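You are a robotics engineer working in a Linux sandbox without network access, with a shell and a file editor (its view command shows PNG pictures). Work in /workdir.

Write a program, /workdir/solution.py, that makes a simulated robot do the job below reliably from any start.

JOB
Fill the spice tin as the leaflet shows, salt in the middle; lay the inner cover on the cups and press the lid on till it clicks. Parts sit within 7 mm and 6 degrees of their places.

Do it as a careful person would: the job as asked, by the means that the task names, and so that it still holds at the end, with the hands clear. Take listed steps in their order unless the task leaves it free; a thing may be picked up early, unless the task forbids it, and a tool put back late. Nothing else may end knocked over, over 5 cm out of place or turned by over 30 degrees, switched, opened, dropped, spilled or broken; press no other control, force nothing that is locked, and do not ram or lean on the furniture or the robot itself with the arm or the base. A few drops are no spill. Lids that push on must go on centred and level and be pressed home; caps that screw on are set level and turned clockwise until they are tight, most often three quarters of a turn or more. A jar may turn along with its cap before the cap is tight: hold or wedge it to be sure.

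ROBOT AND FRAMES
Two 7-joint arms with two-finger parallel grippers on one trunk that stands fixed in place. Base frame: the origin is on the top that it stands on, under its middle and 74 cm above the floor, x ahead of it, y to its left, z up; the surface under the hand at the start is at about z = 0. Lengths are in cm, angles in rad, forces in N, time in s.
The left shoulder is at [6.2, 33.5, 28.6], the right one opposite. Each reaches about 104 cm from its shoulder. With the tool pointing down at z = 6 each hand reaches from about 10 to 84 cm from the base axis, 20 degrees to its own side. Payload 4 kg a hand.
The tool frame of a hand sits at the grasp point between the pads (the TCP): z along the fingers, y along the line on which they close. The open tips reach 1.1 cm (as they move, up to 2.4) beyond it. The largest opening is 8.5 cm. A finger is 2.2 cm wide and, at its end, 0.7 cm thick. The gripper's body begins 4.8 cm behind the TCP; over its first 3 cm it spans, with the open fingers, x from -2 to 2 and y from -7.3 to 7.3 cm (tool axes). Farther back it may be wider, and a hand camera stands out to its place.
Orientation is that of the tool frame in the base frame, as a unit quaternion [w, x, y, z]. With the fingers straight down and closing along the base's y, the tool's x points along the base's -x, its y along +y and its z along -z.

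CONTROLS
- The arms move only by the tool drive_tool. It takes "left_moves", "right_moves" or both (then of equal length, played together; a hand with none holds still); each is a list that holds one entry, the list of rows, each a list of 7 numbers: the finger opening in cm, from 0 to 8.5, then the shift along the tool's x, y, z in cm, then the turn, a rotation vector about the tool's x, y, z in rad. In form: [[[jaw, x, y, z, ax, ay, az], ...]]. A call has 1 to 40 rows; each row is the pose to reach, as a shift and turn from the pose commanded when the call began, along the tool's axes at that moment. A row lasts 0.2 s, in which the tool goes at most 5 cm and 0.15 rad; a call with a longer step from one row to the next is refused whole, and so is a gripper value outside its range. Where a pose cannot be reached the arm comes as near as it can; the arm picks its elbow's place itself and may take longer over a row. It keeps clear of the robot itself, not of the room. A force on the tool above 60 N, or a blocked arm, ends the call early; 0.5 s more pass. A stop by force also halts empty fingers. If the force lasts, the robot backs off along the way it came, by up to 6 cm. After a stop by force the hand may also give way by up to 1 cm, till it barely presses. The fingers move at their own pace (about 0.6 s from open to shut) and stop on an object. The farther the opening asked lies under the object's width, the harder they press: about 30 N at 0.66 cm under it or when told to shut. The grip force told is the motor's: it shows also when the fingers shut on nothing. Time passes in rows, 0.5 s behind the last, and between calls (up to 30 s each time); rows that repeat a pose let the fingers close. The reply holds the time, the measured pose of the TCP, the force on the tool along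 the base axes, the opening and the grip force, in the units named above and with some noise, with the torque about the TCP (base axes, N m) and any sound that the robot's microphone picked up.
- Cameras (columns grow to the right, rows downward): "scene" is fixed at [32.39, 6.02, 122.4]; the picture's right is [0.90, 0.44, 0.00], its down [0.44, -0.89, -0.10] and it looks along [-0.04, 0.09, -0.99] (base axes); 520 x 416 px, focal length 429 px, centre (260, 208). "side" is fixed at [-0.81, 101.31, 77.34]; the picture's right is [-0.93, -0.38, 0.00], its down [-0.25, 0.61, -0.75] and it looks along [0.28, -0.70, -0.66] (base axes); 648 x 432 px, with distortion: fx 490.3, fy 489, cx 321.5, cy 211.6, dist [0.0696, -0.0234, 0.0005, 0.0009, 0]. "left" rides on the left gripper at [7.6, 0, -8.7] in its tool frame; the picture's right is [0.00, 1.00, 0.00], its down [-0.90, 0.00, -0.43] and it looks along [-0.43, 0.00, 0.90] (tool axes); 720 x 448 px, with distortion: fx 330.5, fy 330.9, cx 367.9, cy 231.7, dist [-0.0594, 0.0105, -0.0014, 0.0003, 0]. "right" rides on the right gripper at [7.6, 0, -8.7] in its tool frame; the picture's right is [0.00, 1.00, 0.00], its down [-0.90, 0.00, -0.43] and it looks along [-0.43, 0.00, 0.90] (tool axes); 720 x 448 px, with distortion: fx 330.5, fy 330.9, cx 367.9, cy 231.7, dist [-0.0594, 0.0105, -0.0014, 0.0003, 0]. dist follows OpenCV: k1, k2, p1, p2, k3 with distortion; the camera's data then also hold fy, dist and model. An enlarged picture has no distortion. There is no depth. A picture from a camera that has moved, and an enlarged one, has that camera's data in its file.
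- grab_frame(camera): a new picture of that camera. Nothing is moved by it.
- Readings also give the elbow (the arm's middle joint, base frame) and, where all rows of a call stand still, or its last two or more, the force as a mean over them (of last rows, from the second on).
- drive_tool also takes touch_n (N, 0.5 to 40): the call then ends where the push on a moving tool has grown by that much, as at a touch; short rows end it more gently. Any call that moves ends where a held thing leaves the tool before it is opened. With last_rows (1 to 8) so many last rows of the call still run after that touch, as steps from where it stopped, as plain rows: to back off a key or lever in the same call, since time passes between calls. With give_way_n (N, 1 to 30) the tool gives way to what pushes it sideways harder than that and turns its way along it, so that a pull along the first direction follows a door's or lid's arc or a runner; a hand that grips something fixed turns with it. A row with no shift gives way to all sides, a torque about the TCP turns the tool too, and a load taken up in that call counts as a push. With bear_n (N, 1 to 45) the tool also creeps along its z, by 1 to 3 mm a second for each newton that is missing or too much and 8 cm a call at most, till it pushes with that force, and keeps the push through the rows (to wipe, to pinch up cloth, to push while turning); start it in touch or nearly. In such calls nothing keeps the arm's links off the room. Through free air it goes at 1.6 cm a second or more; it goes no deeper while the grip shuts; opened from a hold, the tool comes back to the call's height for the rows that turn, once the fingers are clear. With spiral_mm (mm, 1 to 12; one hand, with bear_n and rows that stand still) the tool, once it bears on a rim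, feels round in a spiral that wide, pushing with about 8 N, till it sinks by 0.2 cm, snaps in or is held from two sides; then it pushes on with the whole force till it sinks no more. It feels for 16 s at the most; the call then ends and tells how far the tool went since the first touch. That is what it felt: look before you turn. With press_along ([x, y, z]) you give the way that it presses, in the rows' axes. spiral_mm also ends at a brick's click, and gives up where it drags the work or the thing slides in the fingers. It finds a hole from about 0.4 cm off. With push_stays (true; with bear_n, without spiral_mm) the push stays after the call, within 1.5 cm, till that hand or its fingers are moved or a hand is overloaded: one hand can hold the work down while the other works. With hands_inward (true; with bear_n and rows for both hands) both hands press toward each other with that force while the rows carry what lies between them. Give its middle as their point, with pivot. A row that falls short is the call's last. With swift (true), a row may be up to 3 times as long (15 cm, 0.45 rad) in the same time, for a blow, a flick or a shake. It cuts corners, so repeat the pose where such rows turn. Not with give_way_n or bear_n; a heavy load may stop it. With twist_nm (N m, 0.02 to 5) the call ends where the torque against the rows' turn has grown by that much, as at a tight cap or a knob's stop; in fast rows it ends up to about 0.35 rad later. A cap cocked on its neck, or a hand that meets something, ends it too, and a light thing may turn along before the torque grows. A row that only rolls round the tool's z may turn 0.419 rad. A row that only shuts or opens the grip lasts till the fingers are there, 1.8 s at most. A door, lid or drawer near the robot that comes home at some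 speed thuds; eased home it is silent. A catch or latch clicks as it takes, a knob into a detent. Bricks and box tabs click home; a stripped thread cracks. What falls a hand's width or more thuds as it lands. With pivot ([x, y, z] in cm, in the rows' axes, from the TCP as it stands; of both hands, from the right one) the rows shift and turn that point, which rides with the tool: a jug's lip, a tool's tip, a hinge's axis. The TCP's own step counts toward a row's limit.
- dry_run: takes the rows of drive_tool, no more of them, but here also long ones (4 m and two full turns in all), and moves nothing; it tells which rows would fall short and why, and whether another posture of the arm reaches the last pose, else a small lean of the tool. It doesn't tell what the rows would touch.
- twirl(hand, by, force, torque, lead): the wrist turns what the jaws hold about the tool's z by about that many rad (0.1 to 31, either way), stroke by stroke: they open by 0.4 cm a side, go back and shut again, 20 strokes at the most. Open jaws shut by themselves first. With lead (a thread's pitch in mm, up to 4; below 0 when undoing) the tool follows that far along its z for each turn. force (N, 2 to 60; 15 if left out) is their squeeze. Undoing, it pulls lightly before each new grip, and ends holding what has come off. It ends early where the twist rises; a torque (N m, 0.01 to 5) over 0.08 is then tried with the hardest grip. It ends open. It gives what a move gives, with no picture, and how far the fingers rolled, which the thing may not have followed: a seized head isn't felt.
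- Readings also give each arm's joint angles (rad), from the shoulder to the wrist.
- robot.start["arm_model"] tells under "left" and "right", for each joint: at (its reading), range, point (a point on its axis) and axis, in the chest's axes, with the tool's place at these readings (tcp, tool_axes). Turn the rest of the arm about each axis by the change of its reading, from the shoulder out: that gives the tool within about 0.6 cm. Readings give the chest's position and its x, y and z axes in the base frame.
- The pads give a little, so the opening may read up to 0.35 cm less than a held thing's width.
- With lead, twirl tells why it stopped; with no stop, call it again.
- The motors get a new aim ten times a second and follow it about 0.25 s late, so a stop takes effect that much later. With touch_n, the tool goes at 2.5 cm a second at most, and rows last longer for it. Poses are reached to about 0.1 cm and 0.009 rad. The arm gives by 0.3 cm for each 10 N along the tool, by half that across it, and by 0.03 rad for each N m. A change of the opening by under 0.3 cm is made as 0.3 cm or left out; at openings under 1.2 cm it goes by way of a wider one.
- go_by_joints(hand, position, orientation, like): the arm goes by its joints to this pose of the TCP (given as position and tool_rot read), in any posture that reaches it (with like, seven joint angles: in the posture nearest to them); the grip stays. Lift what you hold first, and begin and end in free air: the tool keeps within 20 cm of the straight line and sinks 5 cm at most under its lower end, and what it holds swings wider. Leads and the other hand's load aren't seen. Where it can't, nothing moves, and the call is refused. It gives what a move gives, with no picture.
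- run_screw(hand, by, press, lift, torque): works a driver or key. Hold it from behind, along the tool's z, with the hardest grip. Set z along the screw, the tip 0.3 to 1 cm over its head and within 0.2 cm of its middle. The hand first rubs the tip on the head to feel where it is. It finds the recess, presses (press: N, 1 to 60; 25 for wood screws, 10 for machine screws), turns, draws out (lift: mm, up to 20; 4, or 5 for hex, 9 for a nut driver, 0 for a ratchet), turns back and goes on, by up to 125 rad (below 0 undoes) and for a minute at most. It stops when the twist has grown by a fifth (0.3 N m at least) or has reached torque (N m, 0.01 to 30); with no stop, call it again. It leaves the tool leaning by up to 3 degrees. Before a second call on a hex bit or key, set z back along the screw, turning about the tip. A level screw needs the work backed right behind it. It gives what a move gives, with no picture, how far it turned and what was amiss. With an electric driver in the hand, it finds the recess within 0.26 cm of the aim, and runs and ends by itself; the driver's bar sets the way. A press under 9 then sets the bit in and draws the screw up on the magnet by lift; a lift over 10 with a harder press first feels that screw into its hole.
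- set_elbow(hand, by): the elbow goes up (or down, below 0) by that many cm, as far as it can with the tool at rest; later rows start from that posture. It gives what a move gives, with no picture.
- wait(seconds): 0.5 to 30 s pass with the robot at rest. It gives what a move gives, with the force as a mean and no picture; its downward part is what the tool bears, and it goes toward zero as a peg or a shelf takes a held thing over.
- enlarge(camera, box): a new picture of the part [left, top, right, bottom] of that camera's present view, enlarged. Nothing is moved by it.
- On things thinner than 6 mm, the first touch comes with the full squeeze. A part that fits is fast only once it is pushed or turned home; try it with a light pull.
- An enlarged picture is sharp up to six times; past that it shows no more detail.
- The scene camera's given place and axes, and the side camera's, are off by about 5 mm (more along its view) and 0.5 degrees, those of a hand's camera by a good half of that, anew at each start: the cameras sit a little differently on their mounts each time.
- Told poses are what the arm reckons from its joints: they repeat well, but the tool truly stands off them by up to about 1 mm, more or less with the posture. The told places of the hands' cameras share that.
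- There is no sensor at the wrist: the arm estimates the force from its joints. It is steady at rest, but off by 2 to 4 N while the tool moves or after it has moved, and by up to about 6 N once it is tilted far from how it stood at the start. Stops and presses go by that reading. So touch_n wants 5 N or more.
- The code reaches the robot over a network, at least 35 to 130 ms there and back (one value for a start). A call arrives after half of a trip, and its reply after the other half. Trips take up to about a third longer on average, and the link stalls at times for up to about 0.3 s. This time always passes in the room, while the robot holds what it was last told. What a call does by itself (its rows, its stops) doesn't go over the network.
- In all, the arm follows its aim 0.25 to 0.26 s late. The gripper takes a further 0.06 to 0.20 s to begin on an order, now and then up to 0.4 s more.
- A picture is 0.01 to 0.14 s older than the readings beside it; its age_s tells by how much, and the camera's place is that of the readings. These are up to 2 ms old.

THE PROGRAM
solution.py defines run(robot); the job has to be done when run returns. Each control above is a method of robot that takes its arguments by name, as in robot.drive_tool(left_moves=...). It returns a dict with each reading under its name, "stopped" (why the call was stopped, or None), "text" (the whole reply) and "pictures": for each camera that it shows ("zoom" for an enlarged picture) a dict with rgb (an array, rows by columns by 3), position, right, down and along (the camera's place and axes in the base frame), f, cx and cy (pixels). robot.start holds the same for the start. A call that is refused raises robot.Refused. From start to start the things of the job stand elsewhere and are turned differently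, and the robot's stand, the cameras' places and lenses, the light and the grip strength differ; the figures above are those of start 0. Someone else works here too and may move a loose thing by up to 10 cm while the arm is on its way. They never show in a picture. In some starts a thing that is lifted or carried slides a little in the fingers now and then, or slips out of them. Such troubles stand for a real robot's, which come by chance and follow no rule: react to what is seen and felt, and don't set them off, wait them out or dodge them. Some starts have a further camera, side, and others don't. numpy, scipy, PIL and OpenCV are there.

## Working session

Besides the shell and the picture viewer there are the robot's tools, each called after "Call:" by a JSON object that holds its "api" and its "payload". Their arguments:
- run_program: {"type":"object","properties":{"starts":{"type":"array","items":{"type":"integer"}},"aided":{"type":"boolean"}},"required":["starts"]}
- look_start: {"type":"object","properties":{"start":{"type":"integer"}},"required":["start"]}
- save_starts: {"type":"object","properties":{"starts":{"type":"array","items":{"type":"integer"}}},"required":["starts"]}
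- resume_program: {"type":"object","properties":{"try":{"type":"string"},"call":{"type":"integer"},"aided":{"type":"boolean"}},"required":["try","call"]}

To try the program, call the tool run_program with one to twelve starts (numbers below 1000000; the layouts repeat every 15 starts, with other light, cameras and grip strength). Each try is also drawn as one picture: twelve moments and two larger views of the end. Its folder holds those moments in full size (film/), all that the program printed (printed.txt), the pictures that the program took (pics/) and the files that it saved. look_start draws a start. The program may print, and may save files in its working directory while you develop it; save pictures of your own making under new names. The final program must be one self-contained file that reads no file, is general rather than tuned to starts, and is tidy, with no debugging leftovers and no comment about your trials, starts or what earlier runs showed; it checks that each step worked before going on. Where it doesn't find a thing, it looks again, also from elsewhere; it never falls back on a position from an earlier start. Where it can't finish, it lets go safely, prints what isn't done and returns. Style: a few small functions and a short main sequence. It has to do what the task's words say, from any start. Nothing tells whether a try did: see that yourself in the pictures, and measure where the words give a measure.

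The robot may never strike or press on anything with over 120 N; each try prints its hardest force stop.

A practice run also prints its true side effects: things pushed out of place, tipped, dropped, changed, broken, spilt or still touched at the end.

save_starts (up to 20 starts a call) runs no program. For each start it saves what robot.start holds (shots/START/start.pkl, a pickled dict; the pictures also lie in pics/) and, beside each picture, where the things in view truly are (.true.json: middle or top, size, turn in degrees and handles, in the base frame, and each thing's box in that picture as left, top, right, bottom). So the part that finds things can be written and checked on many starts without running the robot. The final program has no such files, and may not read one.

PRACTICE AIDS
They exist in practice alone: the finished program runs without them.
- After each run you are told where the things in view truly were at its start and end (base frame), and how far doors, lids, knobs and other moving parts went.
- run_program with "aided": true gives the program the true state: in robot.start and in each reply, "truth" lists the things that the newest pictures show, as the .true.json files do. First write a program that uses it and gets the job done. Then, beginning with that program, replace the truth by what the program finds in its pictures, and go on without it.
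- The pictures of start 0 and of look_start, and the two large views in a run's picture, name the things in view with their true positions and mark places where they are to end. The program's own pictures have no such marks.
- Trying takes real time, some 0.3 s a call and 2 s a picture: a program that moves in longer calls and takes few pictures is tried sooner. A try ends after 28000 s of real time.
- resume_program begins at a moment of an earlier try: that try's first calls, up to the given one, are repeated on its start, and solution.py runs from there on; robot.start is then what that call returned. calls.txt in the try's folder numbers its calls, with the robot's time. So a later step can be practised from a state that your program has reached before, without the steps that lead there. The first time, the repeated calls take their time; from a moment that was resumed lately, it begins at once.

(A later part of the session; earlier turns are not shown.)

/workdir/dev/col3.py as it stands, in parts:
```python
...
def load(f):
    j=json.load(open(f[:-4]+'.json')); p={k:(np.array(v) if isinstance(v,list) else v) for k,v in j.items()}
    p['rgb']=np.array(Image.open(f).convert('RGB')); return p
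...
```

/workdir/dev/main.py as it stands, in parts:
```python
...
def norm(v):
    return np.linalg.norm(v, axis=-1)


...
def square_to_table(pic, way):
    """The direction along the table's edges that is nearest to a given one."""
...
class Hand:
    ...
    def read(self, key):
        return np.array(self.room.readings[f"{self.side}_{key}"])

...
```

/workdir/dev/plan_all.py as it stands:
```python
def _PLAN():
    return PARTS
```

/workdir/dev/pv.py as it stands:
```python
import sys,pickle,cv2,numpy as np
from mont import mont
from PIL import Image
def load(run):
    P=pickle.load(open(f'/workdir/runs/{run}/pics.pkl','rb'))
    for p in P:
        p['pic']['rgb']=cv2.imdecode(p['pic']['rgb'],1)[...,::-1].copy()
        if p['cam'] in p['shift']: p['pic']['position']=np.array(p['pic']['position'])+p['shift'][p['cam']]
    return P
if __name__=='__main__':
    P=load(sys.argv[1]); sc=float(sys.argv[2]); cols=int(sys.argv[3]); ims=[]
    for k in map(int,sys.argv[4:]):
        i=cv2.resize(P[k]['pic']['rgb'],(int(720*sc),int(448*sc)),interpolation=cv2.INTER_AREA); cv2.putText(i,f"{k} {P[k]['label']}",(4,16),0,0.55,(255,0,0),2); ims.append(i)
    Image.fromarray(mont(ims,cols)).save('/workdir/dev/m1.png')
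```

Call:
{"api": "run_program", "payload": {"starts": [4000,4001,4002,4003,4004,4005,4006,4007,4008,4009,4010,4011]}}

```text
start 4000: the program ran to its end; ended at 454 s after 264 calls; force stops 0; side effects: none; picture: runs/038_start4000/film.png
truly, at the start (base frame, cm): spice tin middle [33.2, 20.9, 3.7], turned -87.0 degrees; salt cup middle [21.0, 43.5, 2.3], turned -77.0 degrees; turmeric cup middle [17.0, 14.0, 2.3], turned -60.0 degrees; chilli cup middle [40.1, 35.4, 2.3], turned -94.0 degrees; coriander cup middle [31.3, 4.8, 2.3], turned -64.0 degrees; mustard seed cup middle [31.3, 38.7, 2.3], turned -97.0 degrees; fennel cup middle [15.1, 25.3, 2.3], turned -101.0 degrees; cumin cup middle [14.0, 2.1, 2.3], turned -64.0 degrees; inner cover middle [21.0, 58.2, 1.0], turned -97.0 degrees; window lid middle [34.5, -21.6, 1.9], turned -82.0 degrees; leaflet middle [59.1, 13.1, 13.3], turned -91.0 degrees
truly, at the end (base frame, cm): spice tin middle [33.4, 20.8, 3.7], turned -87.0 degrees; salt cup middle [33.6, 20.8, 2.7], turned -154.0 degrees; turmeric cup middle [36.4, 15.6, 2.7], turned -15.0 degrees; chilli cup middle [39.4, 20.6, 2.7], turned -123.0 degrees; coriander cup middle [36.6, 25.9, 2.7], turned 56.0 degrees; mustard seed cup middle [30.5, 26.0, 2.7], turned 174.0 degrees; fennel cup middle [27.5, 20.7, 2.7], turned 50.0 degrees; inner cover middle [33.6, 20.8, 5.9], turned 173.0 degrees; window lid middle [33.4, 20.8, 8.1], turned -51.0 degrees
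events: [] dry 0 elbow 1

start 4001: the program ran to its end; ended at 477 s after 283 calls; force stops 0; side effects: none; picture: runs/038_start4001/film.png
truly, at the start (base frame, cm): spice tin middle [34.9, 20.8, 3.7], turned -87.0 degrees; salt cup middle [12.0, 41.6, 2.3], turned -87.0 degrees; turmeric cup middle [12.2, 15.2, 2.3], turned -101.0 degrees; chilli cup middle [39.4, 35.2, 2.3], turned -91.0 degrees; coriander cup middle [40.4, 5.7, 2.3], turned -127.0 degrees; mustard seed cup middle [29.5, 43.5, 2.3], turned -77.0 degrees; fennel cup middle [17.4, 30.5, 2.3], turned -107.0 degrees; cumin cup middle [18.0, -2.2, 2.3], turned -79.0 degrees; inner cover middle [30.4, 63.0, 1.0], turned -88.0 degrees; window lid middle [40.5, -14.0, 1.9], turned -106.0 degrees; leaflet middle [56.3, 20.9, 13.3], turned -90.0 degrees
truly, at the end (base frame, cm): spice tin middle [35.0, 20.9, 3.7], turned -87.0 degrees; salt cup middle [35.0, 20.8, 2.7], turned -161.0 degrees; turmeric cup middle [38.0, 15.7, 2.7], turned -53.0 degrees; chilli cup middle [40.8, 20.8, 2.7], turned -137.0 degrees; coriander cup middle [38.0, 26.1, 2.7], turned -40.0 degrees; mustard seed cup middle [32.1, 26.2, 2.7], turned -166.0 degrees; fennel cup middle [29.0, 21.2, 2.7], turned 11.0 degrees; cumin cup middle [31.8, 15.9, 2.7], turned -93.0 degrees; inner cover middle [35.0, 20.7, 5.9], turned -163.0 degrees; window lid middle [35.0, 20.9, 8.1], turned -76.0 degrees
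events: ['reseat turmeric 0.24', 'reseat cumin 0.29'] dry 0 elbow 0

start 4002: the program ran to its end; ended at 427 s after 261 calls; force stops 0; side effects: none; picture: runs/038_start4002/film.png
truly, at the start (base frame, cm): spice tin middle [32.1, 21.0, 3.7], turned -88.0 degrees; salt cup middle [23.2, 44.7, 2.3], turned -102.0 degrees; turmeric cup middle [15.1, 11.8, 2.3], turned -67.0 degrees; chilli cup middle [30.5, 34.9, 2.3], turned -91.0 degrees; coriander cup middle [32.4, 5.8, 2.3], turned -105.0 degrees; mustard seed cup middle [37.2, 43.3, 2.3], turned -65.0 degrees; fennel cup middle [12.0, 21.3, 2.3], turned -57.0 degrees; cumin cup middle [16.9, -6.0, 2.3], turned -67.0 degrees; inner cover middle [28.9, 61.3, 1.0], turned -83.0 degrees; window lid middle [31.2, -22.9, 1.9], turned -83.0 degrees; leaflet middle [57.1, 19.6, 13.3], turned -78.0 degrees
truly, at the end (base frame, cm): spice tin middle [32.2, 21.1, 3.7], turned -88.0 degrees; salt cup middle [32.2, 21.2, 2.7], turned -149.0 degrees; turmeric cup middle [35.1, 15.9, 2.7], turned -25.0 degrees; chilli cup middle [38.3, 21.1, 2.7], turned -15.0 degrees; coriander cup middle [35.4, 26.2, 2.7], turned 15.0 degrees; mustard seed cup middle [29.3, 26.3, 2.7], turned -139.0 degrees; fennel cup middle [26.2, 21.3, 2.7], turned 152.0 degrees; cumin cup middle [29.1, 16.0, 2.7], turned -84.0 degrees; inner cover middle [32.3, 21.2, 5.9], turned -158.0 degrees; window lid middle [32.2, 21.1, 8.1], turned -38.0 degrees
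events: [] dry 0 elbow 1

start 4003: the program ran to its end; ended at 615 s after 386 calls; force stops 0; side effects: none; picture: runs/038_start4003/film.png
truly, at the start (base frame, cm): spice tin middle [28.6, 20.9, 3.7], turned -91.0 degrees; salt cup middle [21.1, 43.7, 2.3], turned -84.0 degrees; turmeric cup middle [14.0, 10.9, 2.3], turned -71.0 degrees; chilli cup middle [32.5, 35.2, 2.3], turned -89.0 degrees; coriander cup middle [31.8, 3.8, 2.3], turned -120.0 degrees; mustard seed cup middle [31.1, 44.0, 2.3], turned -68.0 degrees; fennel cup middle [23.4, 35.6, 2.3], turned -96.0 degrees; cumin cup middle [11.9, -0.1, 2.3], turned -103.0 degrees; inner cover middle [18.1, 60.1, 1.0], turned -88.0 degrees; window lid middle [40.4, -20.1, 1.9], turned -114.0 degrees; leaflet middle [58.7, 18.4, 13.3], turned -97.0 degrees
truly, at the end (base frame, cm): spice tin middle [28.7, 21.0, 3.7], turned -91.0 degrees; salt cup middle [28.9, 20.9, 2.7], turned -140.0 degrees; turmeric cup middle [31.7, 15.8, 2.7], turned -26.0 degrees; chilli cup middle [34.7, 20.8, 2.7], turned -122.0 degrees; coriander cup middle [32.0, 26.0, 2.7], turned -18.0 degrees; mustard seed cup middle [25.9, 26.2, 2.7], turned -116.0 degrees; fennel cup middle [22.9, 21.1, 2.7], turned -170.0 degrees; cumin cup middle [25.6, 15.9, 2.7], turned -64.0 degrees; inner cover middle [28.8, 21.0, 5.9], turned 154.0 degrees; window lid middle [28.7, 21.0, 8.1], turned -76.0 degrees
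events: ['96s the chilli is not where it was', '206s the fennel is not in the fingers', '265s the fennel is not in the fingers', '457s the cover has slid in the fingers', '538s the lid is not in the fingers', '563s the lid is not in the fingers'] dry 0 elbow 0

start 4004: the program ran to its end; ended at 454 s after 280 calls; force stops 0; side effects: none; picture: runs/038_start4004/film.png
truly, at the start (base frame, cm): spice tin middle [31.5, 19.8, 3.7], turned -91.0 degrees; salt cup middle [16.9, 43.2, 2.3], turned -78.0 degrees; turmeric cup middle [11.3, 12.8, 2.3], turned -76.0 degrees; chilli cup middle [37.7, 34.8, 2.3], turned -90.0 degrees; coriander cup middle [37.5, 2.0, 2.3], turned -117.0 degrees; mustard seed cup middle [25.5, 43.1, 2.3], turned -79.0 degrees; fennel cup middle [16.3, 24.2, 2.3], turned -123.0 degrees; cumin cup middle [12.8, 1.0, 2.3], turned -108.0 degrees; inner cover middle [32.5, 59.9, 1.0], turned -117.0 degrees; window lid middle [27.1, -18.2, 1.9], turned -88.0 degrees; leaflet middle [53.6, 14.8, 13.3], turned -91.0 degrees
truly, at the end (base frame, cm): spice tin middle [31.8, 19.9, 3.7], turned -91.0 degrees; salt cup middle [32.1, 20.1, 2.7], turned -137.0 degrees; turmeric cup middle [34.9, 14.8, 2.7], turned -49.0 degrees; chilli cup middle [37.8, 20.1, 2.7], turned -102.0 degrees; coriander cup middle [34.9, 25.1, 2.7], turned -14.0 degrees; mustard seed cup middle [28.9, 25.2, 2.7], turned -138.0 degrees; fennel cup middle [26.0, 20.0, 2.7], turned 56.0 degrees; cumin cup middle [28.8, 14.7, 2.7], turned -91.0 degrees; inner cover middle [31.8, 20.1, 5.9], turned 167.0 degrees; window lid middle [31.8, 19.9, 8.1], turned -58.0 degrees
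events: ['97s the chilli is not where it was'] dry 0 elbow 0

start 4005: the program ran to its end; ended at 463 s after 286 calls; force stops 0; side effects: none; picture: runs/038_start4005/film.png
truly, at the start (base frame, cm): spice tin middle [27.7, 20.7, 3.7], turned -94.0 degrees; salt cup middle [18.2, 43.4, 2.3], turned -93.0 degrees; turmeric cup middle [22.4, 4.3, 2.3], turned -98.0 degrees; chilli cup middle [32.8, 36.4, 2.3], turned -85.0 degrees; coriander cup middle [36.1, 3.3, 2.3], turned -89.0 degrees; mustard seed cup middle [41.1, 41.5, 2.3], turned -110.0 degrees; fennel cup middle [23.8, 35.3, 2.3], turned -83.0 degrees; cumin cup middle [17.5, -4.3, 2.3], turned -95.0 degrees; inner cover middle [33.6, 62.0, 1.0], turned -77.0 degrees; window lid middle [34.3, -23.3, 1.9], turned -109.0 degrees; leaflet middle [60.8, 31.1, 13.3], turned -93.0 degrees
truly, at the end (base frame, cm): spice tin middle [27.9, 20.5, 3.7], turned -94.0 degrees; salt cup middle [28.0, 20.6, 2.7], turned -158.0 degrees; turmeric cup middle [30.8, 15.3, 2.7], turned -84.0 degrees; chilli cup middle [33.9, 20.5, 2.7], turned -115.0 degrees; coriander cup middle [30.8, 25.8, 2.7], turned 17.0 degrees; mustard seed cup middle [24.9, 25.7, 2.7], turned -124.0 degrees; fennel cup middle [22.0, 20.7, 2.7], turned 155.0 degrees; inner cover middle [27.9, 20.4, 5.9], turned -152.0 degrees; window lid middle [27.9, 20.5, 8.1], turned -49.0 degrees
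events: ['334s the salt is not in the fingers'] dry 0 elbow 1

start 4006: the program ran to its end; ended at 436 s after 270 calls; force stops 0; side effects: none; picture: runs/038_start4006/film.png
truly, at the start (base frame, cm): spice tin middle [31.0, 19.9, 3.7], turned -88.0 degrees; salt cup middle [14.2, 41.8, 2.3], turned -112.0 degrees; turmeric cup middle [14.4, 17.3, 2.3], turned -120.0 degrees; chilli cup middle [30.4, 35.2, 2.3], turned -101.0 degrees; coriander cup middle [25.8, 4.4, 2.3], turned -103.0 degrees; mustard seed cup middle [33.9, 44.9, 2.3], turned -110.0 degrees; fennel cup middle [16.9, 27.1, 2.3], turned -92.0 degrees; cumin cup middle [13.5, 1.5, 2.3], turned -81.0 degrees; inner cover middle [34.6, 61.5, 1.0], turned -83.0 degrees; window lid middle [20.1, -18.1, 1.9], turned -88.0 degrees; leaflet middle [56.5, 13.4, 13.3], turned -101.0 degrees
truly, at the end (base frame, cm): spice tin middle [31.3, 19.8, 3.7], turned -87.0 degrees; salt cup middle [31.4, 19.7, 2.7], turned 174.0 degrees; turmeric cup middle [34.3, 14.5, 2.7], turned -60.0 degrees; chilli cup middle [37.3, 19.7, 2.7], turned -146.0 degrees; coriander cup middle [34.2, 24.9, 2.7], turned 50.0 degrees; mustard seed cup middle [28.2, 24.8, 2.7], turned 158.0 degrees; fennel cup middle [25.2, 19.8, 2.7], turned 142.0 degrees; cumin cup middle [28.3, 14.7, 2.7], turned -82.0 degrees; inner cover middle [31.5, 19.7, 5.9], turned -158.0 degrees; window lid middle [31.3, 19.8, 8.1], turned -44.0 degrees
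events: ['195s the fennel is not where it was'] dry 0 elbow 0

start 4007: the program ran to its end; ended at 468 s after 281 calls; force stops 0; side effects: none; picture: runs/038_start4007/film.png
truly, at the start (base frame, cm): spice tin middle [30.9, 19.6, 3.7], turned -97.0 degrees; salt cup middle [14.9, 45.2, 2.3], turned -92.0 degrees; turmeric cup middle [12.8, 11.3, 2.3], turned -114.0 degrees; chilli cup middle [34.4, 35.1, 2.3], turned -100.0 degrees; coriander cup middle [38.5, 3.1, 2.3], turned -101.0 degrees; mustard seed cup middle [39.2, 46.1, 2.3], turned -106.0 degrees; fennel cup middle [25.1, 36.0, 2.3], turned -70.0 degrees; cumin cup middle [16.5, -0.7, 2.3], turned -99.0 degrees; inner cover middle [20.9, 60.0, 1.0], turned -98.0 degrees; window lid middle [40.5, -19.8, 1.9], turned -98.0 degrees; leaflet middle [57.4, 31.7, 13.3], turned -97.0 degrees
truly, at the end (base frame, cm): spice tin middle [31.0, 19.9, 3.7], turned -97.0 degrees; salt cup middle [30.9, 20.0, 2.7], turned -167.0 degrees; turmeric cup middle [33.9, 14.7, 2.7], turned -71.0 degrees; chilli cup middle [37.0, 19.9, 2.7], turned -125.0 degrees; coriander cup middle [34.0, 25.1, 2.7], turned 4.0 degrees; mustard seed cup middle [28.0, 25.2, 2.7], turned 176.0 degrees; fennel cup middle [25.0, 20.0, 2.7], turned -147.0 degrees; cumin cup middle [27.8, 14.7, 2.7], turned -145.0 degrees; inner cover middle [31.0, 20.0, 5.9], turned 171.0 degrees; window lid middle [31.0, 19.9, 8.1], turned -53.0 degrees
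events: ['281s the mustard is not in the fingers'] dry 0 elbow 0

start 4008: the program ran to its end; ended at 439 s after 260 calls; force stops 0; side effects: none; picture: runs/038_start4008/film.png
truly, at the start (base frame, cm): spice tin middle [31.1, 19.9, 3.7], turned -83.0 degrees; salt cup middle [19.6, 42.9, 2.3], turned -85.0 degrees; turmeric cup middle [22.4, 4.2, 2.3], turned -75.0 degrees; chilli cup middle [33.6, 35.4, 2.3], turned -87.0 degrees; coriander cup middle [35.2, 4.5, 2.3], turned -97.0 degrees; mustard seed cup middle [29.0, 44.1, 2.3], turned -106.0 degrees; fennel cup middle [11.7, 23.6, 2.3], turned -92.0 degrees; cumin cup middle [13.1, 7.0, 2.3], turned -99.0 degrees; inner cover middle [28.2, 59.1, 1.0], turned -98.0 degrees; window lid middle [32.2, -19.4, 1.9], turned -96.0 degrees; leaflet middle [57.4, 29.5, 13.3], turned -81.0 degrees
truly, at the end (base frame, cm): spice tin middle [31.0, 20.1, 3.7], turned -83.0 degrees; salt cup middle [31.0, 20.1, 2.7], turned -160.0 degrees; turmeric cup middle [34.0, 15.0, 2.7], turned -73.0 degrees; chilli cup middle [37.0, 20.2, 2.7], turned -10.0 degrees; coriander cup middle [34.0, 25.3, 2.7], turned 7.0 degrees; mustard seed cup middle [27.9, 25.3, 2.7], turned 151.0 degrees; fennel cup middle [25.0, 20.1, 2.7], turned -48.0 degrees; cumin cup middle [27.9, 14.9, 2.7], turned -131.0 degrees; inner cover middle [31.0, 20.1, 5.9], turned -173.0 degrees; window lid middle [31.0, 20.1, 8.1], turned -66.0 degrees
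events: [] dry 0 elbow 1

start 4009: the program ran to its end; ended at 514 s after 294 calls; force stops 0; side effects: none; picture: runs/038_start4009/film.png
truly, at the start (base frame, cm): spice tin middle [31.3, 19.4, 3.7], turned -89.0 degrees; salt cup middle [13.5, 44.2, 2.3], turned -61.0 degrees; turmeric cup middle [14.3, 7.3, 2.3], turned -110.0 degrees; chilli cup middle [34.4, 34.1, 2.3], turned -99.0 degrees; coriander cup middle [33.7, 3.1, 2.3], turned -87.0 degrees; mustard seed cup middle [34.7, 44.3, 2.3], turned -104.0 degrees; fennel cup middle [25.7, 39.5, 2.3], turned -89.0 degrees; cumin cup middle [21.1, -2.8, 2.3], turned -61.0 degrees; inner cover middle [22.6, 59.9, 1.0], turned -79.0 degrees; window lid middle [37.6, -13.5, 1.9], turned -91.0 degrees; leaflet middle [55.3, 24.1, 13.3], turned -82.0 degrees
truly, at the end (base frame, cm): spice tin middle [31.4, 19.3, 3.7], turned -89.0 degrees; salt cup middle [31.5, 19.3, 2.7], turned -134.0 degrees; turmeric cup middle [34.3, 14.2, 2.7], turned -93.0 degrees; chilli cup middle [37.3, 19.6, 2.7], turned 168.0 degrees; mustard seed cup middle [28.5, 24.5, 2.7], turned -180.0 degrees; fennel cup middle [25.4, 19.3, 2.7], turned 47.0 degrees; cumin cup middle [28.2, 14.2, 2.7], turned -63.0 degrees; inner cover middle [31.4, 19.3, 5.9], turned -173.0 degrees; window lid middle [31.4, 19.3, 8.1], turned -60.0 degrees
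events: ['76s the coriander is not in the fingers', 'reseat coriander 7.14', '229s the fennel is not where it was', 'reseat fennel 0.20'] dry 0 elbow 0

start 4010: the program ran to its end; ended at 574 s after 300 calls; force stops 0; side effects: none; picture: runs/038_start4010/film.png
truly, at the start (base frame, cm): spice tin middle [23.7, 12.6, 3.7], turned -137.0 degrees; salt cup middle [18.2, 35.0, 2.3], turned -118.0 degrees; turmeric cup middle [2.3, 15.8, 2.3], turned -112.0 degrees; chilli cup middle [36.0, 21.0, 2.3], turned -130.0 degrees; coriander cup middle [9.6, 5.7, 2.3], turned -157.0 degrees; mustard seed cup middle [41.1, 27.8, 2.3], turned -149.0 degrees; fennel cup middle [27.6, 29.2, 2.3], turned -133.0 degrees; cumin cup middle [-7.1, 9.3, 2.3], turned -126.0 degrees; inner cover middle [52.2, 41.8, 1.0], turned -169.0 degrees; window lid middle [-5.4, -19.2, 1.9], turned -140.0 degrees; leaflet middle [46.1, -0.9, 13.3], turned -139.0 degrees
truly, at the end (base frame, cm): spice tin middle [23.5, 12.3, 3.7], turned -137.0 degrees; turmeric cup middle [22.0, 6.5, 2.7], turned -35.0 degrees; chilli cup middle [27.6, 8.0, 2.7], turned 169.0 degrees; coriander cup middle [29.2, 13.9, 2.7], turned -153.0 degrees; mustard seed cup middle [24.9, 18.0, 2.7], turned 122.0 degrees; fennel cup middle [19.3, 16.6, 2.7], turned -75.0 degrees; cumin cup middle [17.6, 10.9, 2.7], turned 117.0 degrees; inner cover middle [23.4, 12.3, 5.9], turned 130.0 degrees; window lid middle [23.5, 12.3, 8.1], turned 160.0 degrees
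events: ['reseat turmeric 0.19', '467s the cover is not where it was'] dry 1 elbow 0

start 4011: the program ran to its end; ended at 557 s after 328 calls; force stops 0; side effects: none; picture: runs/038_start4011/film.png
truly, at the start (base frame, cm): spice tin middle [29.8, 19.1, 3.7], turned -92.0 degrees; salt cup middle [16.5, 44.6, 2.3], turned -85.0 degrees; turmeric cup middle [11.7, 12.7, 2.3], turned -86.0 degrees; chilli cup middle [34.9, 36.0, 2.3], turned -96.0 degrees; coriander cup middle [20.7, 3.9, 2.3], turned -98.0 degrees; mustard seed cup middle [29.0, 44.5, 2.3], turned -86.0 degrees; fennel cup middle [21.6, 35.7, 2.3], turned -57.0 degrees; cumin cup middle [11.0, 0.8, 2.3], turned -66.0 degrees; inner cover middle [38.4, 60.9, 1.0], turned -120.0 degrees; window lid middle [26.0, -21.1, 1.9], turned -63.0 degrees; leaflet middle [62.3, 14.1, 13.3], turned -91.0 degrees
truly, at the end (base frame, cm): spice tin middle [30.0, 19.2, 3.7], turned -92.0 degrees; salt cup middle [30.1, 19.2, 2.7], turned 139.0 degrees; turmeric cup middle [33.0, 14.2, 2.7], turned -56.0 degrees; chilli cup middle [35.9, 19.2, 2.7], turned -56.0 degrees; coriander cup middle [32.9, 24.5, 2.7], turned -112.0 degrees; mustard seed cup middle [26.9, 24.4, 2.7], turned -133.0 degrees; fennel cup middle [23.9, 19.3, 2.7], turned -137.0 degrees; cumin cup middle [27.0, 14.0, 2.7], turned -173.0 degrees; inner cover middle [30.0, 19.2, 5.9], turned 165.0 degrees; window lid middle [30.0, 19.2, 8.1], turned -33.0 degrees
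events: ['reseat chilli 0.37', '246s the fennel is not where it was', '420s the salt is not in the fingers', '502s the left hand finds no way'] dry 0 elbow 0
```

```bash
cd /workdir; for r in 4001 4010 4011; do echo == $r; grep "PLACED\|SLIDE\|CAL" runs/038_start$r/log.txt | cut -c1-80 | head -11; done; grep -B18 -m1 SLIDE runs/038_start4001/log.txt | cut -c1-135; echo; for d in runs/029_*; do grep -c SLIDE $d/log.txt; done | tr '\n' ' '
```

```text
== 4001
  37.6 CAL right [ 0.03 -0.07  0.16]
  55.8 CAL left [ 0.2  -0.1  -0.38]
  89.1 PLACED coriander seen [-0.04  0.02] true 
 120.0 PLACED chilli seen [-0.18 -0.05] true 
 157.8 PLACED turmeric seen [-0.24 -0.19] true 
 187.9 PLACED cumin seen [-0.27  0.14] true 
 252.9 SLIDE turmeric [-0.19 -0.15]
 271.9 SLIDE cumin [-0.27  0.11]
 295.3 PLACED fennel seen [-0.01  0.29] true 
 327.1 PLACED mustard seen [0.08 0.13] true 
 384.0 PLACED salt seen [-0.02 -0.1 ] true 
== 4010
  46.9 CAL right [ 0.21  0.09 -0.19]
  72.5 CAL left [ 0.29 -0.16 -0.09]
 107.1 PLACED coriander seen [-0.03 -0.  ] true 
 137.3 PLACED chilli seen [-0.21 -0.1 ] true 
 202.8 PLACED turmeric seen [-0.32  0.12] true 
 266.2 SLIDE turmeric [-0.18  0.05]
 287.8 PLACED cumin seen [-0.07  0.2 ] true 
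 332.2 PLACED fennel seen [0.05 0.03] true 
 376.8 PLACED mustard seen [-0.08 -0.06] true 
 458.9 PLACED salt seen [ 0.02 -0.26] true 
 508.4 PLACED cover seen [-0.07 -0.02] true 
== 4011
  37.8 CAL right [-0.14  0.08  0.05]
  56.1 CAL left [-0.37 -0.02  0.18]
  94.3 PLACED coriander seen [-0.01 -0.03] true 
 131.0 SLIDE chilli [-0.14  0.34]
 150.5 PLACED chilli seen [-0.1  -0.03] true 
 188.1 PLACED turmeric seen [0.01 0.17] true 
 230.1 PLACED cumin seen [ 0.01 -0.05] true 
 303.6 PLACED fennel seen [-0.06  0.05] true 
 374.0 PLACED mustard seen [-0.11 -0.06] true 
 459.5 PLACED salt seen [0.09 0.02] true 
 499.6 PLACED cover seen [-0.02 -0.05] true 
 235.9 #139 pic 40 left pick_up
 235.9    FIT pick_up ? [19.74  9.08] dr 0.01 q 0.82 moved 0.06 err 
 239.6 #141 set_into_tin left [29.17 21.02 14.46 -0.   -0.  ] w 5.59 gf 16.9 F [-1.1  0.2 -1. ] q [ 0.4  0.2 -0.1  2.3  0.   0.7 -0.5] 
 239.6 #142 pic 41 left set_into_tin
 239.6    FIT set_into_tin ? [29.03 20.99] dr 0.01 q 0.99 moved 0.05 err 
 239.6    FIT set_into_tin ? [34.87 20.92] dr -0.01 q 0.56 moved 0.26 err 
 242.7 #143 set_into_tin left [28.97 21.31 11.32 -0.01 -0.  ] w 5.59 gf 16.9 F [ 0.7 -0.3 -2.4] q [ 0.4  0.2 -0.1  2.4  0.   0.5 -0.5] 
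 246.9 #144 set_into_tin left [29.   21.29  7.11 -0.    0.01] w 5.59 gf 17.3 F [ 1.6  0.1 -0.5] q [ 0.4  0.4 -0.1  2.4  0.1  0.3 -0.5] 
 248.3 #145 let_go<set_into_tin left [29.   21.29  7.12 -0.01  0.  ] w 6.23 gf 0.0 F [ 1.3 -0.2  0.3] q [ 0.4  0.4 -0.1  2.4  0.1  0.3 
 250.3 #146 let_go<set_into_tin left [28.89 21.29 14.47 -0.01  0.01] w 6.23 gf 0.1 F [-1.1  0.3 -0.3] q [ 0.4  0.2 -0.1  2.3  0.   0.7 
 252.9 #148 inspect left [34.98 20.93 17.03 -0.53 -0.  ] w 8.51 gf 0.0 F [-2.2 -0.5 -1.1] q [ 0.2  0.2 -0.2  2.1  0.   0.8  0.1] el 2 
 252.9 #149 pic 42 left inspect
 252.9    FIT inspect ? [34.88 20.95] dr 0.01 q 0.94 moved 0.15 err 
 252.9    FIT inspect ? [37.87 26.16] dr -0.00 q 0.98 moved 0.06 err 
 252.9    FIT inspect ? [40.69 20.86] dr -0.01 q 0.98 moved 0.04 err 
 252.9    FIT inspect ? [37.53 15.52] dr -0.00 q 0.99 moved 0.08 err 
 252.9    FIT inspect ? [31.49 15.93] dr 0.01 q 0.97 moved 0.08 err 
 252.9    FIT inspect ? [28.85 21.3 ] dr 0.01 q 0.97 moved 0.06 err 
 252.9 SLIDE turmeric [-0.19 -0.15]

0 0 0 0 0 0 0 0 0 0 0 0 
```

```bash
cd /workdir; python3 - <<'E'
import glob,re,numpy as np
np.set_printoptions(precision=2,suppress=True)
for pat in ('029','03[68]'):
    D={}; tin=[]
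    for d in sorted(glob.glob(f'runs/{pat}_*/log.txt')):
        if int(re.search(r'start(\d+)',d)[1])%15==5: continue
        t=open(d).read()
        for n,v in re.findall(r'PLACED (\w+) seen \[([^\]]*)\]',t): D.setdefault(n,[]).append(np.array(v.split(),float))
    print(pat)
    for n,v in D.items(): v=np.array(v); print('  %-10s'%n,'mean',v.mean(0),'sd',v.std(0),'max %.2f'%np.linalg.norm(v,axis=1).max())
E
awk '/PLACED coriander/,/PLACED chilli/' runs/038_start4001/log.txt | tail -14 | cut -c1-125; awk '/PLACED coriander/,/SLIDE/' runs/038_start4011/log.txt | tail -14 | cut -c1-125
```

```text
029
  coriander  mean [-0.01 -0.06] sd [0.1  0.06] max 0.25
  chilli     mean [-0.06 -0.02] sd [0.07 0.08] max 0.19
  turmeric   mean [-0.03  0.  ] sd [0.08 0.06] max 0.20
  cumin      mean [-0.07  0.07] sd [0.09 0.06] max 0.26
  fennel     mean [0.02 0.13] sd [0.07 0.07] max 0.28
  mustard    mean [0.03 0.02] sd [0.11 0.09] max 0.30
  salt       mean [0.01 0.  ] sd [0.13 0.09] max 0.28
  cover      mean [-0. -0.] sd [0.06 0.07] max 0.15
  lid        mean [0.08 0.11] sd [0.06 0.07] max 0.27
03[68]
  coriander  mean [ 0.03 -0.05] sd [0.09 0.09] max 0.27
  chilli     mean [-0.06 -0.04] sd [0.05 0.16] max 0.32
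  turmeric   mean [-0.09 -0.  ] sd [0.09 0.09] max 0.31
  cumin      mean [-0.11  0.05] sd [0.1  0.06] max 0.30
  fennel     mean [0.01 0.07] sd [0.08 0.1 ] max 0.29
  mustard    mean [0.02 0.01] sd [0.09 0.07] max 0.22
  salt       mean [0.05 0.  ] sd [0.09 0.08] max 0.29
  cover      mean [ 0.03 -0.02] sd [0.09 0.09] max 0.28
  lid        mean [0.08 0.11] sd [0.04 0.1 ] max 0.23
 107.0 #61 set_into_tin left [40.98 20.93 14.51  0.   -0.01] w 5.66 gf 18.4 F [-0.6 -0.3 -2. ] q [ 0.3  0.4 -0.1  2.   0.   0
 107.0 #62 pic 19 left set_into_tin
 107.0    FIT set_into_tin ? [40.91 20.9 ] dr -0.01 q 1.00 moved 0.14 err 
 107.0    FIT set_into_tin ? [34.82 20.97] dr -0.02 q 0.70 moved 0.10 err 
 110.1 #63 set_into_tin left [40.74 20.96 11.29 -0.01  0.  ] w 5.66 gf 19.2 F [ 0.2  0.1 -1. ] q [ 0.3  0.4 -0.1  2.   0.   0
 114.1 #64 set_into_tin left [40.77 20.84  7.06 -0.01  0.  ] w 5.66 gf 19.0 F [-0.7  1.5 -0.6] q [ 0.3  0.5 -0.1  2.1  0.   0
 115.5 #65 let_go<set_into_tin left [40.78 20.83  7.04 -0.01 -0.  ] w 6.23 gf 0.0 F [-1.5  0.6  0.3] q [ 0.3  0.5 -0.1  2.1  
 117.5 #66 let_go<set_into_tin left [40.79 20.83 14.54 -0.01 -0.  ] w 6.23 gf 0.1 F [-0.2  1.1  0.4] q [ 0.3  0.4 -0.1  2.   
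 120.0 #68 inspect left [34.76 20.96 16.95 -0.53  0.  ] w 8.51 gf 0.1 F [ 0.2  1.7 -1.2] q [ 0.2  0.2 -0.2  2.1  0.1  0.8  0.
 120.0 #69 pic 20 left inspect
 120.0    FIT inspect ? [34.9  20.96] dr 0.01 q 0.96 moved 0.16 err 
 120.0    FIT inspect ? [37.9  26.17] dr -0.00 q 0.92 moved 0.01 err 
 120.0    FIT inspect ? [40.72 20.87] dr -0.01 q 0.97 moved 0.19 err 
 120.0 PLACED chilli seen [-0.18 -0.05] true 
 118.1 #66 set_into_tin left [35.89 19.2  14.44 -0.01  0.  ] w 5.63 gf 21.3 F [-1.2  1.4 -0.7] q [ 0.4  0.3  0.   2.1 -0.   0
 118.1 #67 pic 19 left set_into_tin
 118.1    FIT set_into_tin ? [35.85 19.26] dr -0.00 q 0.99 moved 0.01 err 
 118.1    FIT set_into_tin ? [29.83 19.33] dr -0.03 q 0.66 moved 0.11 err 
 121.2 #68 set_into_tin left [35.82 19.21 11.28 -0.   -0.  ] w 5.63 gf 21.6 F [-1.1  0.7  0.2] q [ 0.4  0.4  0.   2.2 -0.   0
 125.2 #69 set_into_tin left [35.87 19.25  7.09 -0.01  0.  ] w 5.63 gf 20.9 F [-1.3 -0.4 -0.2] q [ 0.4  0.5  0.   2.2 -0.   0
 126.5 #70 let_go<set_into_tin left [35.88 19.25  7.1  -0.01  0.  ] w 6.27 gf 0.1 F [-1.5 -0.6  0.3] q [ 0.4  0.5  0.   2.2 -
 128.5 #71 let_go<set_into_tin left [35.94 19.29 14.52 -0.01  0.  ] w 6.27 gf 0.0 F [-2.1  0.4 -0.3] q [ 0.4  0.3  0.   2.1 -
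 131.0 #73 inspect left [29.83 19.33 16.97 -0.53 -0.01] w 8.48 gf 0.1 F [-0.8  0.   0.5] q [ 0.4  0.1 -0.1  2.2  0.   0.8  0.
 131.0 #74 pic 20 left inspect
 131.0    FIT inspect ? [29.93 19.27] dr 0.01 q 0.94 moved 0.16 err 
 131.0    FIT inspect ? [32.88 24.52] dr -0.00 q 0.97 moved 0.13 err 
 131.0    FIT inspect ? [35.79 19.57] dr -0.01 q 1.00 moved 0.39 err 
 131.0 SLIDE chilli [-0.14  0.34]
```

```bash
cd /workdir/dev; cat main.py wrap.py drop.py plan_all.py > ../solution.py
```

```text
(no output)
```

Call:
{"api": "run_program", "payload": {"starts": [4012,4013,4014,4021], "aided": true}}

```text
start 4012: the program ran to its end; ended at 1226 s after 696 calls; force stops 0; side effects: none; picture: runs/039_start4012/film.png
truly, at the start (base frame, cm): spice tin middle [33.4, 20.0, 3.7], turned -92.0 degrees; salt cup middle [14.8, 44.2, 2.3], turned -69.0 degrees; turmeric cup middle [17.6, 10.9, 2.3], turned -114.0 degrees; chilli cup middle [35.7, 34.4, 2.3], turned -84.0 degrees; coriander cup middle [33.2, 3.3, 2.3], turned -83.0 degrees; mustard seed cup middle [23.9, 44.0, 2.3], turned -106.0 degrees; fennel cup middle [17.3, 23.0, 2.3], turned -73.0 degrees; cumin cup middle [16.2, 0.9, 2.3], turned -84.0 degrees; inner cover middle [38.0, 60.5, 1.0], turned -101.0 degrees; window lid middle [34.2, -22.4, 1.9], turned -123.0 degrees; leaflet middle [60.9, 21.7, 13.3], turned -95.0 degrees
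truly, at the end (base frame, cm): spice tin middle [33.5, 20.0, 3.7], turned -92.0 degrees; salt cup middle [33.4, 20.1, 2.7], turned -61.0 degrees; turmeric cup middle [36.5, 15.1, 2.7], turned -51.0 degrees; chilli cup middle [39.5, 20.2, 2.7], turned -60.0 degrees; coriander cup middle [36.4, 25.3, 2.7], turned -49.0 degrees; mustard seed cup middle [30.6, 25.2, 2.7], turned 176.0 degrees; fennel cup middle [27.5, 20.1, 2.7], turned 103.0 degrees; inner cover middle [33.5, 20.0, 5.9], turned -139.0 degrees; window lid middle [33.5, 20.0, 8.1], turned -124.0 degrees
events: ['DROP coriander at 12', '80s the coriander is not in the fingers', '93s the coriander is not where it was', 'DROP chilli at 7', '158s the chilli is not in the fingers', '197s RESCUE chilli tilt 51 r 5 z 7', 'reseat coriander 0.62', 'DROP turmeric at 6', '329s the turmeric is not in the fingers', 'reseat turmeric 4.42', 'DROP cumin at 9', '394s the cumin is not in the fingers', '438s RESCUE cumin tilt 1 r 9 z 10', 'DROP fennel at 6', '536s the fennel is not in the fingers', '575s RESCUE fennel tilt 84 r 6 z 3', '648s RESCUE fennel tilt 85 r 19 z 3', 'reseat cumin 0.44', 'DROP mustard at 8', '805s the mustard is not in the fingers', 'DROP salt at 9', '901s the salt is not in the fingers', 'DROP cover at 6', '970s the cover is not in the fingers', '1007s RESCUE cover tilt 1 r 7 z 8', 'DROP lid at 9', '1117s the lid is not in the fingers', '1152s RESCUE lid tilt 28 r 13 z 5'] dry 0 elbow 4

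start 4013: the program ran to its end; ended at 1582 s after 801 calls; force stops 0; side effects: none; picture: runs/039_start4013/film.png
truly, at the start (base frame, cm): spice tin middle [31.2, 19.4, 3.7], turned -91.0 degrees; salt cup middle [21.8, 46.0, 2.3], turned -54.0 degrees; turmeric cup middle [12.3, 15.5, 2.3], turned -102.0 degrees; chilli cup middle [38.7, 39.0, 2.3], turned -86.0 degrees; coriander cup middle [32.6, 3.7, 2.3], turned -87.0 degrees; mustard seed cup middle [34.0, 46.8, 2.3], turned -95.0 degrees; fennel cup middle [18.6, 34.0, 2.3], turned -87.0 degrees; cumin cup middle [17.1, -2.3, 2.3], turned -127.0 degrees; inner cover middle [41.0, 60.8, 1.0], turned -85.0 degrees; window lid middle [41.7, -15.8, 1.9], turned -86.0 degrees; leaflet middle [54.1, 22.9, 13.3], turned -92.0 degrees
truly, at the end (base frame, cm): spice tin middle [31.4, 19.4, 3.7], turned -91.0 degrees; salt cup middle [30.2, 39.7, 2.3], turned 119.0 degrees; turmeric cup middle [34.4, 14.3, 2.7], turned 165.0 degrees; chilli cup middle [37.4, 19.6, 2.7], turned -177.0 degrees; coriander cup middle [34.5, 24.5, 2.7], turned -17.0 degrees; mustard seed cup middle [28.4, 24.7, 2.7], turned 118.0 degrees; fennel cup middle [25.5, 19.5, 2.7], turned 18.0 degrees; cumin cup middle [28.4, 14.2, 2.7], turned -127.0 degrees; inner cover middle [41.0, 60.8, 1.0], turned -85.0 degrees; window lid middle [41.7, -15.8, 1.9], turned -86.0 degrees
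Not finished: the salt is not where it was. Not in place: salt, cover, lid.
events: ['DROP coriander at 6', '82s the coriander is not in the fingers', '130s RESCUE coriander tilt 86 r 1 z 3', '219s RESCUE coriander tilt 87 r 22 z 3', 'DROP chilli at 6', '332s the chilli is not in the fingers', '371s RESCUE chilli tilt 86 r 6 z 3', '447s RESCUE chilli tilt 86 r 18 z 3', 'DROP turmeric at 7', '557s the turmeric is not in the fingers', '595s RESCUE turmeric tilt 90 r 5 z 3', '683s RESCUE turmeric tilt 85 r 17 z 3', 'DROP cumin at 7', '790s the cumin is not in the fingers', '834s RESCUE cumin tilt 86 r 5 z 3', '927s RESCUE cumin tilt 87 r 18 z 3', 'DROP fennel at 9', '1084s the fennel is not in the fingers', 'DROP mustard at 9', '1156s the mustard is not in the fingers', '1195s RESCUE mustard tilt 1 r 8 z 10', 'reseat coriander 0.21', 'DROP salt at 10', '1334s the salt is not in the fingers', '1354s the salt is not where it was', '1369s the salt is not where it was', '1385s the salt is not where it was', '1400s the salt is not where it was', '1418s the salt is not where it was', '1433s the salt is not where it was', '1449s the salt is not where it was', '1464s the salt is not where it was', '1480s the salt is not where it was', '1497s the salt is not where it was', '1513s the salt is not where it was', '1531s the salt is not where it was', '1546s the salt is not where it was', '1563s the salt is not where it was', '1578s the salt is not where it was'] dry 0 elbow 9

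start 4014: the program ran to its end; ended at 1824 s after 893 calls; force stops 0; side effects: none; picture: runs/039_start4014/film.png
truly, at the start (base frame, cm): spice tin middle [31.6, 19.6, 3.7], turned -92.0 degrees; salt cup middle [13.6, 44.0, 2.3], turned -95.0 degrees; turmeric cup middle [13.2, 13.5, 2.3], turned -119.0 degrees; chilli cup middle [31.9, 34.7, 2.3], turned -115.0 degrees; coriander cup middle [34.3, 4.2, 2.3], turned -76.0 degrees; mustard seed cup middle [37.0, 45.3, 2.3], turned -65.0 degrees; fennel cup middle [15.6, 24.0, 2.3], turned -109.0 degrees; cumin cup middle [18.5, -4.0, 2.3], turned -87.0 degrees; inner cover middle [20.7, 60.4, 1.0], turned -89.0 degrees; window lid middle [29.7, -21.7, 1.9], turned -93.0 degrees; leaflet middle [57.6, 30.8, 13.3], turned -78.0 degrees
truly, at the end (base frame, cm): spice tin middle [31.5, 19.8, 3.7], turned -92.0 degrees; salt cup middle [31.6, 19.9, 2.7], turned 26.0 degrees; turmeric cup middle [35.6, 15.5, 2.7], turned 29.0 degrees; chilli cup middle [37.4, 21.1, 2.7], turned -157.0 degrees; coriander cup middle [33.2, 25.6, 2.7], turned -55.0 degrees; mustard seed cup middle [27.5, 24.3, 2.7], turned 9.0 degrees; fennel cup middle [25.6, 18.2, 2.7], turned 69.0 degrees; cumin cup middle [29.7, 14.2, 2.7], turned -68.0 degrees; inner cover middle [31.6, 19.9, 5.9], turned 80.0 degrees; window lid middle [31.5, 19.8, 8.1], turned -94.0 degrees
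events: ['DROP coriander at 9', '80s the coriander is not in the fingers', '123s RESCUE coriander tilt 85 r 15 z 3', '238s the chilli is not where it was', 'DROP chilli at 6', '261s the chilli is not in the fingers', '299s RESCUE chilli tilt 88 r 5 z 3', '372s RESCUE chilli tilt 86 r 20 z 3', 'DROP turmeric at 10', '482s the turmeric is not in the fingers', 'DROP cumin at 6', '545s the cumin is not in the fingers', '587s RESCUE cumin tilt 87 r 5 z 3', '672s RESCUE cumin tilt 89 r 19 z 3', 'DROP fennel at 6', '829s the fennel is not in the fingers', 'DROP mustard at 6', '894s the mustard is not in the fingers', '930s RESCUE mustard tilt 45 r 6 z 5', '954s something is in the way of the grip on the mustard', '994s RESCUE mustard tilt 49 r 6 z 5', '1016s something is in the way of the grip on the mustard', '1059s RESCUE mustard tilt 50 r 5 z 5', '1090s the mustard is not in the fingers', '1134s RESCUE mustard tilt 88 r 5 z 3', '1213s RESCUE mustard tilt 86 r 20 z 3', 'reseat coriander 0.49', 'reseat cumin 0.07', 'DROP salt at 12', '1394s the salt is not in the fingers', '1438s RESCUE salt tilt 86 r 18 z 3', 'DROP cover at 12', '1548s the cover is not in the fingers', '1591s RESCUE cover tilt 27 r 16 z 4', 'DROP lid at 6', '1709s the lid is not in the fingers', '1747s RESCUE lid tilt 27 r 13 z 5'] dry 0 elbow 4

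start 4021: the program ran to its end; ended at 1349 s after 721 calls; force stops 0; side effects: none; picture: runs/039_start4021/film.png
truly, at the start (base frame, cm): spice tin middle [31.0, 19.9, 3.7], turned -88.0 degrees; salt cup middle [14.2, 41.8, 2.3], turned -112.0 degrees; turmeric cup middle [14.4, 17.3, 2.3], turned -120.0 degrees; chilli cup middle [30.4, 35.2, 2.3], turned -101.0 degrees; coriander cup middle [25.8, 4.4, 2.3], turned -103.0 degrees; mustard seed cup middle [33.9, 44.9, 2.3], turned -110.0 degrees; fennel cup middle [16.9, 27.1, 2.3], turned -92.0 degrees; cumin cup middle [13.5, 1.5, 2.3], turned -81.0 degrees; inner cover middle [34.6, 61.5, 1.0], turned -83.0 degrees; window lid middle [20.1, -18.1, 1.9], turned -88.0 degrees; leaflet middle [56.5, 13.5, 13.3], turned -101.0 degrees
truly, at the end (base frame, cm): spice tin middle [31.1, 20.1, 3.7], turned -87.0 degrees; salt cup middle [31.3, 20.1, 2.7], turned -90.0 degrees; turmeric cup middle [34.3, 15.0, 2.7], turned -3.0 degrees; chilli cup middle [37.1, 20.2, 2.7], turned -140.0 degrees; coriander cup middle [34.2, 25.3, 2.7], turned -96.0 degrees; mustard seed cup middle [28.0, 25.2, 2.7], turned 168.0 degrees; fennel cup middle [25.1, 20.3, 2.7], turned -97.0 degrees; cumin cup middle [28.1, 14.9, 2.7], turned -176.0 degrees; inner cover middle [31.2, 20.1, 5.9], turned 106.0 degrees; window lid middle [31.1, 20.1, 8.1], turned -72.0 degrees
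events: ['DROP coriander at 9', '82s the coriander is not in the fingers', '130s RESCUE coriander tilt 87 r 15 z 3', 'DROP chilli at 12', '247s the chilli is not in the fingers', 'DROP turmeric at 5', '316s the turmeric is not in the fingers', 'reseat turmeric 5.69', 'DROP cumin at 6', '382s the cumin is not in the fingers', '416s RESCUE cumin tilt 87 r 5 z 3', '499s RESCUE cumin tilt 87 r 19 z 3', 'DROP fennel at 9', '649s the fennel is not in the fingers', 'DROP mustard at 6', '722s the mustard is not in the fingers', 'reseat coriander 0.45', 'reseat fennel 0.09', '805s the salt is not in the fingers', 'DROP salt at 8', '862s the salt is not in the fingers', 'DROP cover at 9', '936s the cover is not in the fingers', '992s RESCUE cover tilt 28 r 16 z 4', 'DROP lid at 12', '1102s the lid is not in the fingers', '1138s RESCUE lid tilt 28 r 13 z 5', '1163s the lid is not in the fingers', '1200s RESCUE lid tilt 27 r 13 z 5', '1222s something is in the way of the grip on the lid', '1262s RESCUE lid tilt 27 r 13 z 5'] dry 0 elbow 4
```

```bash
cd /workdir/dev; cp main.py ../solution.py; grep PLACED ../runs/039_start4014/log.txt | cut -c1-90 | head -3; cat > sq.py <<'E'
import sys,glob,os,json,pickle,numpy as np
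from main import *
from col3 import load
def starts():
    seen=set()
    for d in sorted(glob.glob('../runs/*_start*/pics')+glob.glob('../shots/*/pics')):
        s=int(d.split('/')[2].split('start')[-1])
        if s not in seen and os.path.exists(d+'/000_scene.png') and 'runs/030' not in d and not(d.split('/')[1]=='runs' and not os.path.exists(d+'/../calls.txt')): seen.add(s); yield s,d
LEAF={0:-3,1:-11,2:-7,3:9,4:8,5:-49,6:-1,7:-5,8:-2,9:12,10:-1,11:0,12:12,13:-7,14:-1}
if __name__=='__main__':
    E=[]
    for s,d in starts():
        b=np.degrees(square_to_table(load(d+'/000_scene.png'),np.radians(LEAF[s%15])))-(-46 if s%15==5 else 0); E.append((s,b))
    E=np.array(E); print(len(E),'sd',E[np.abs(E[:,1])<2,1].std(),[(int(s),int(s%15),round(b,1)) for s,b in E if abs(b)>1.4])
E
python3 sq.py
```

```text
 230.2 PLACED coriander seen [ 0.15 -0.18] true [ 0.11 -0.13]
 461.3 PLACED chilli seen [-0.08  0.04] true [-0.06 -0.01]
 523.0 PLACED turmeric seen [-0.07  0.09] true [-0.16  0.12]
159 sd 0.47555779804212284 [(64, 4, np.float64(2.7)), (4014, 9, np.float64(12.3))]
```

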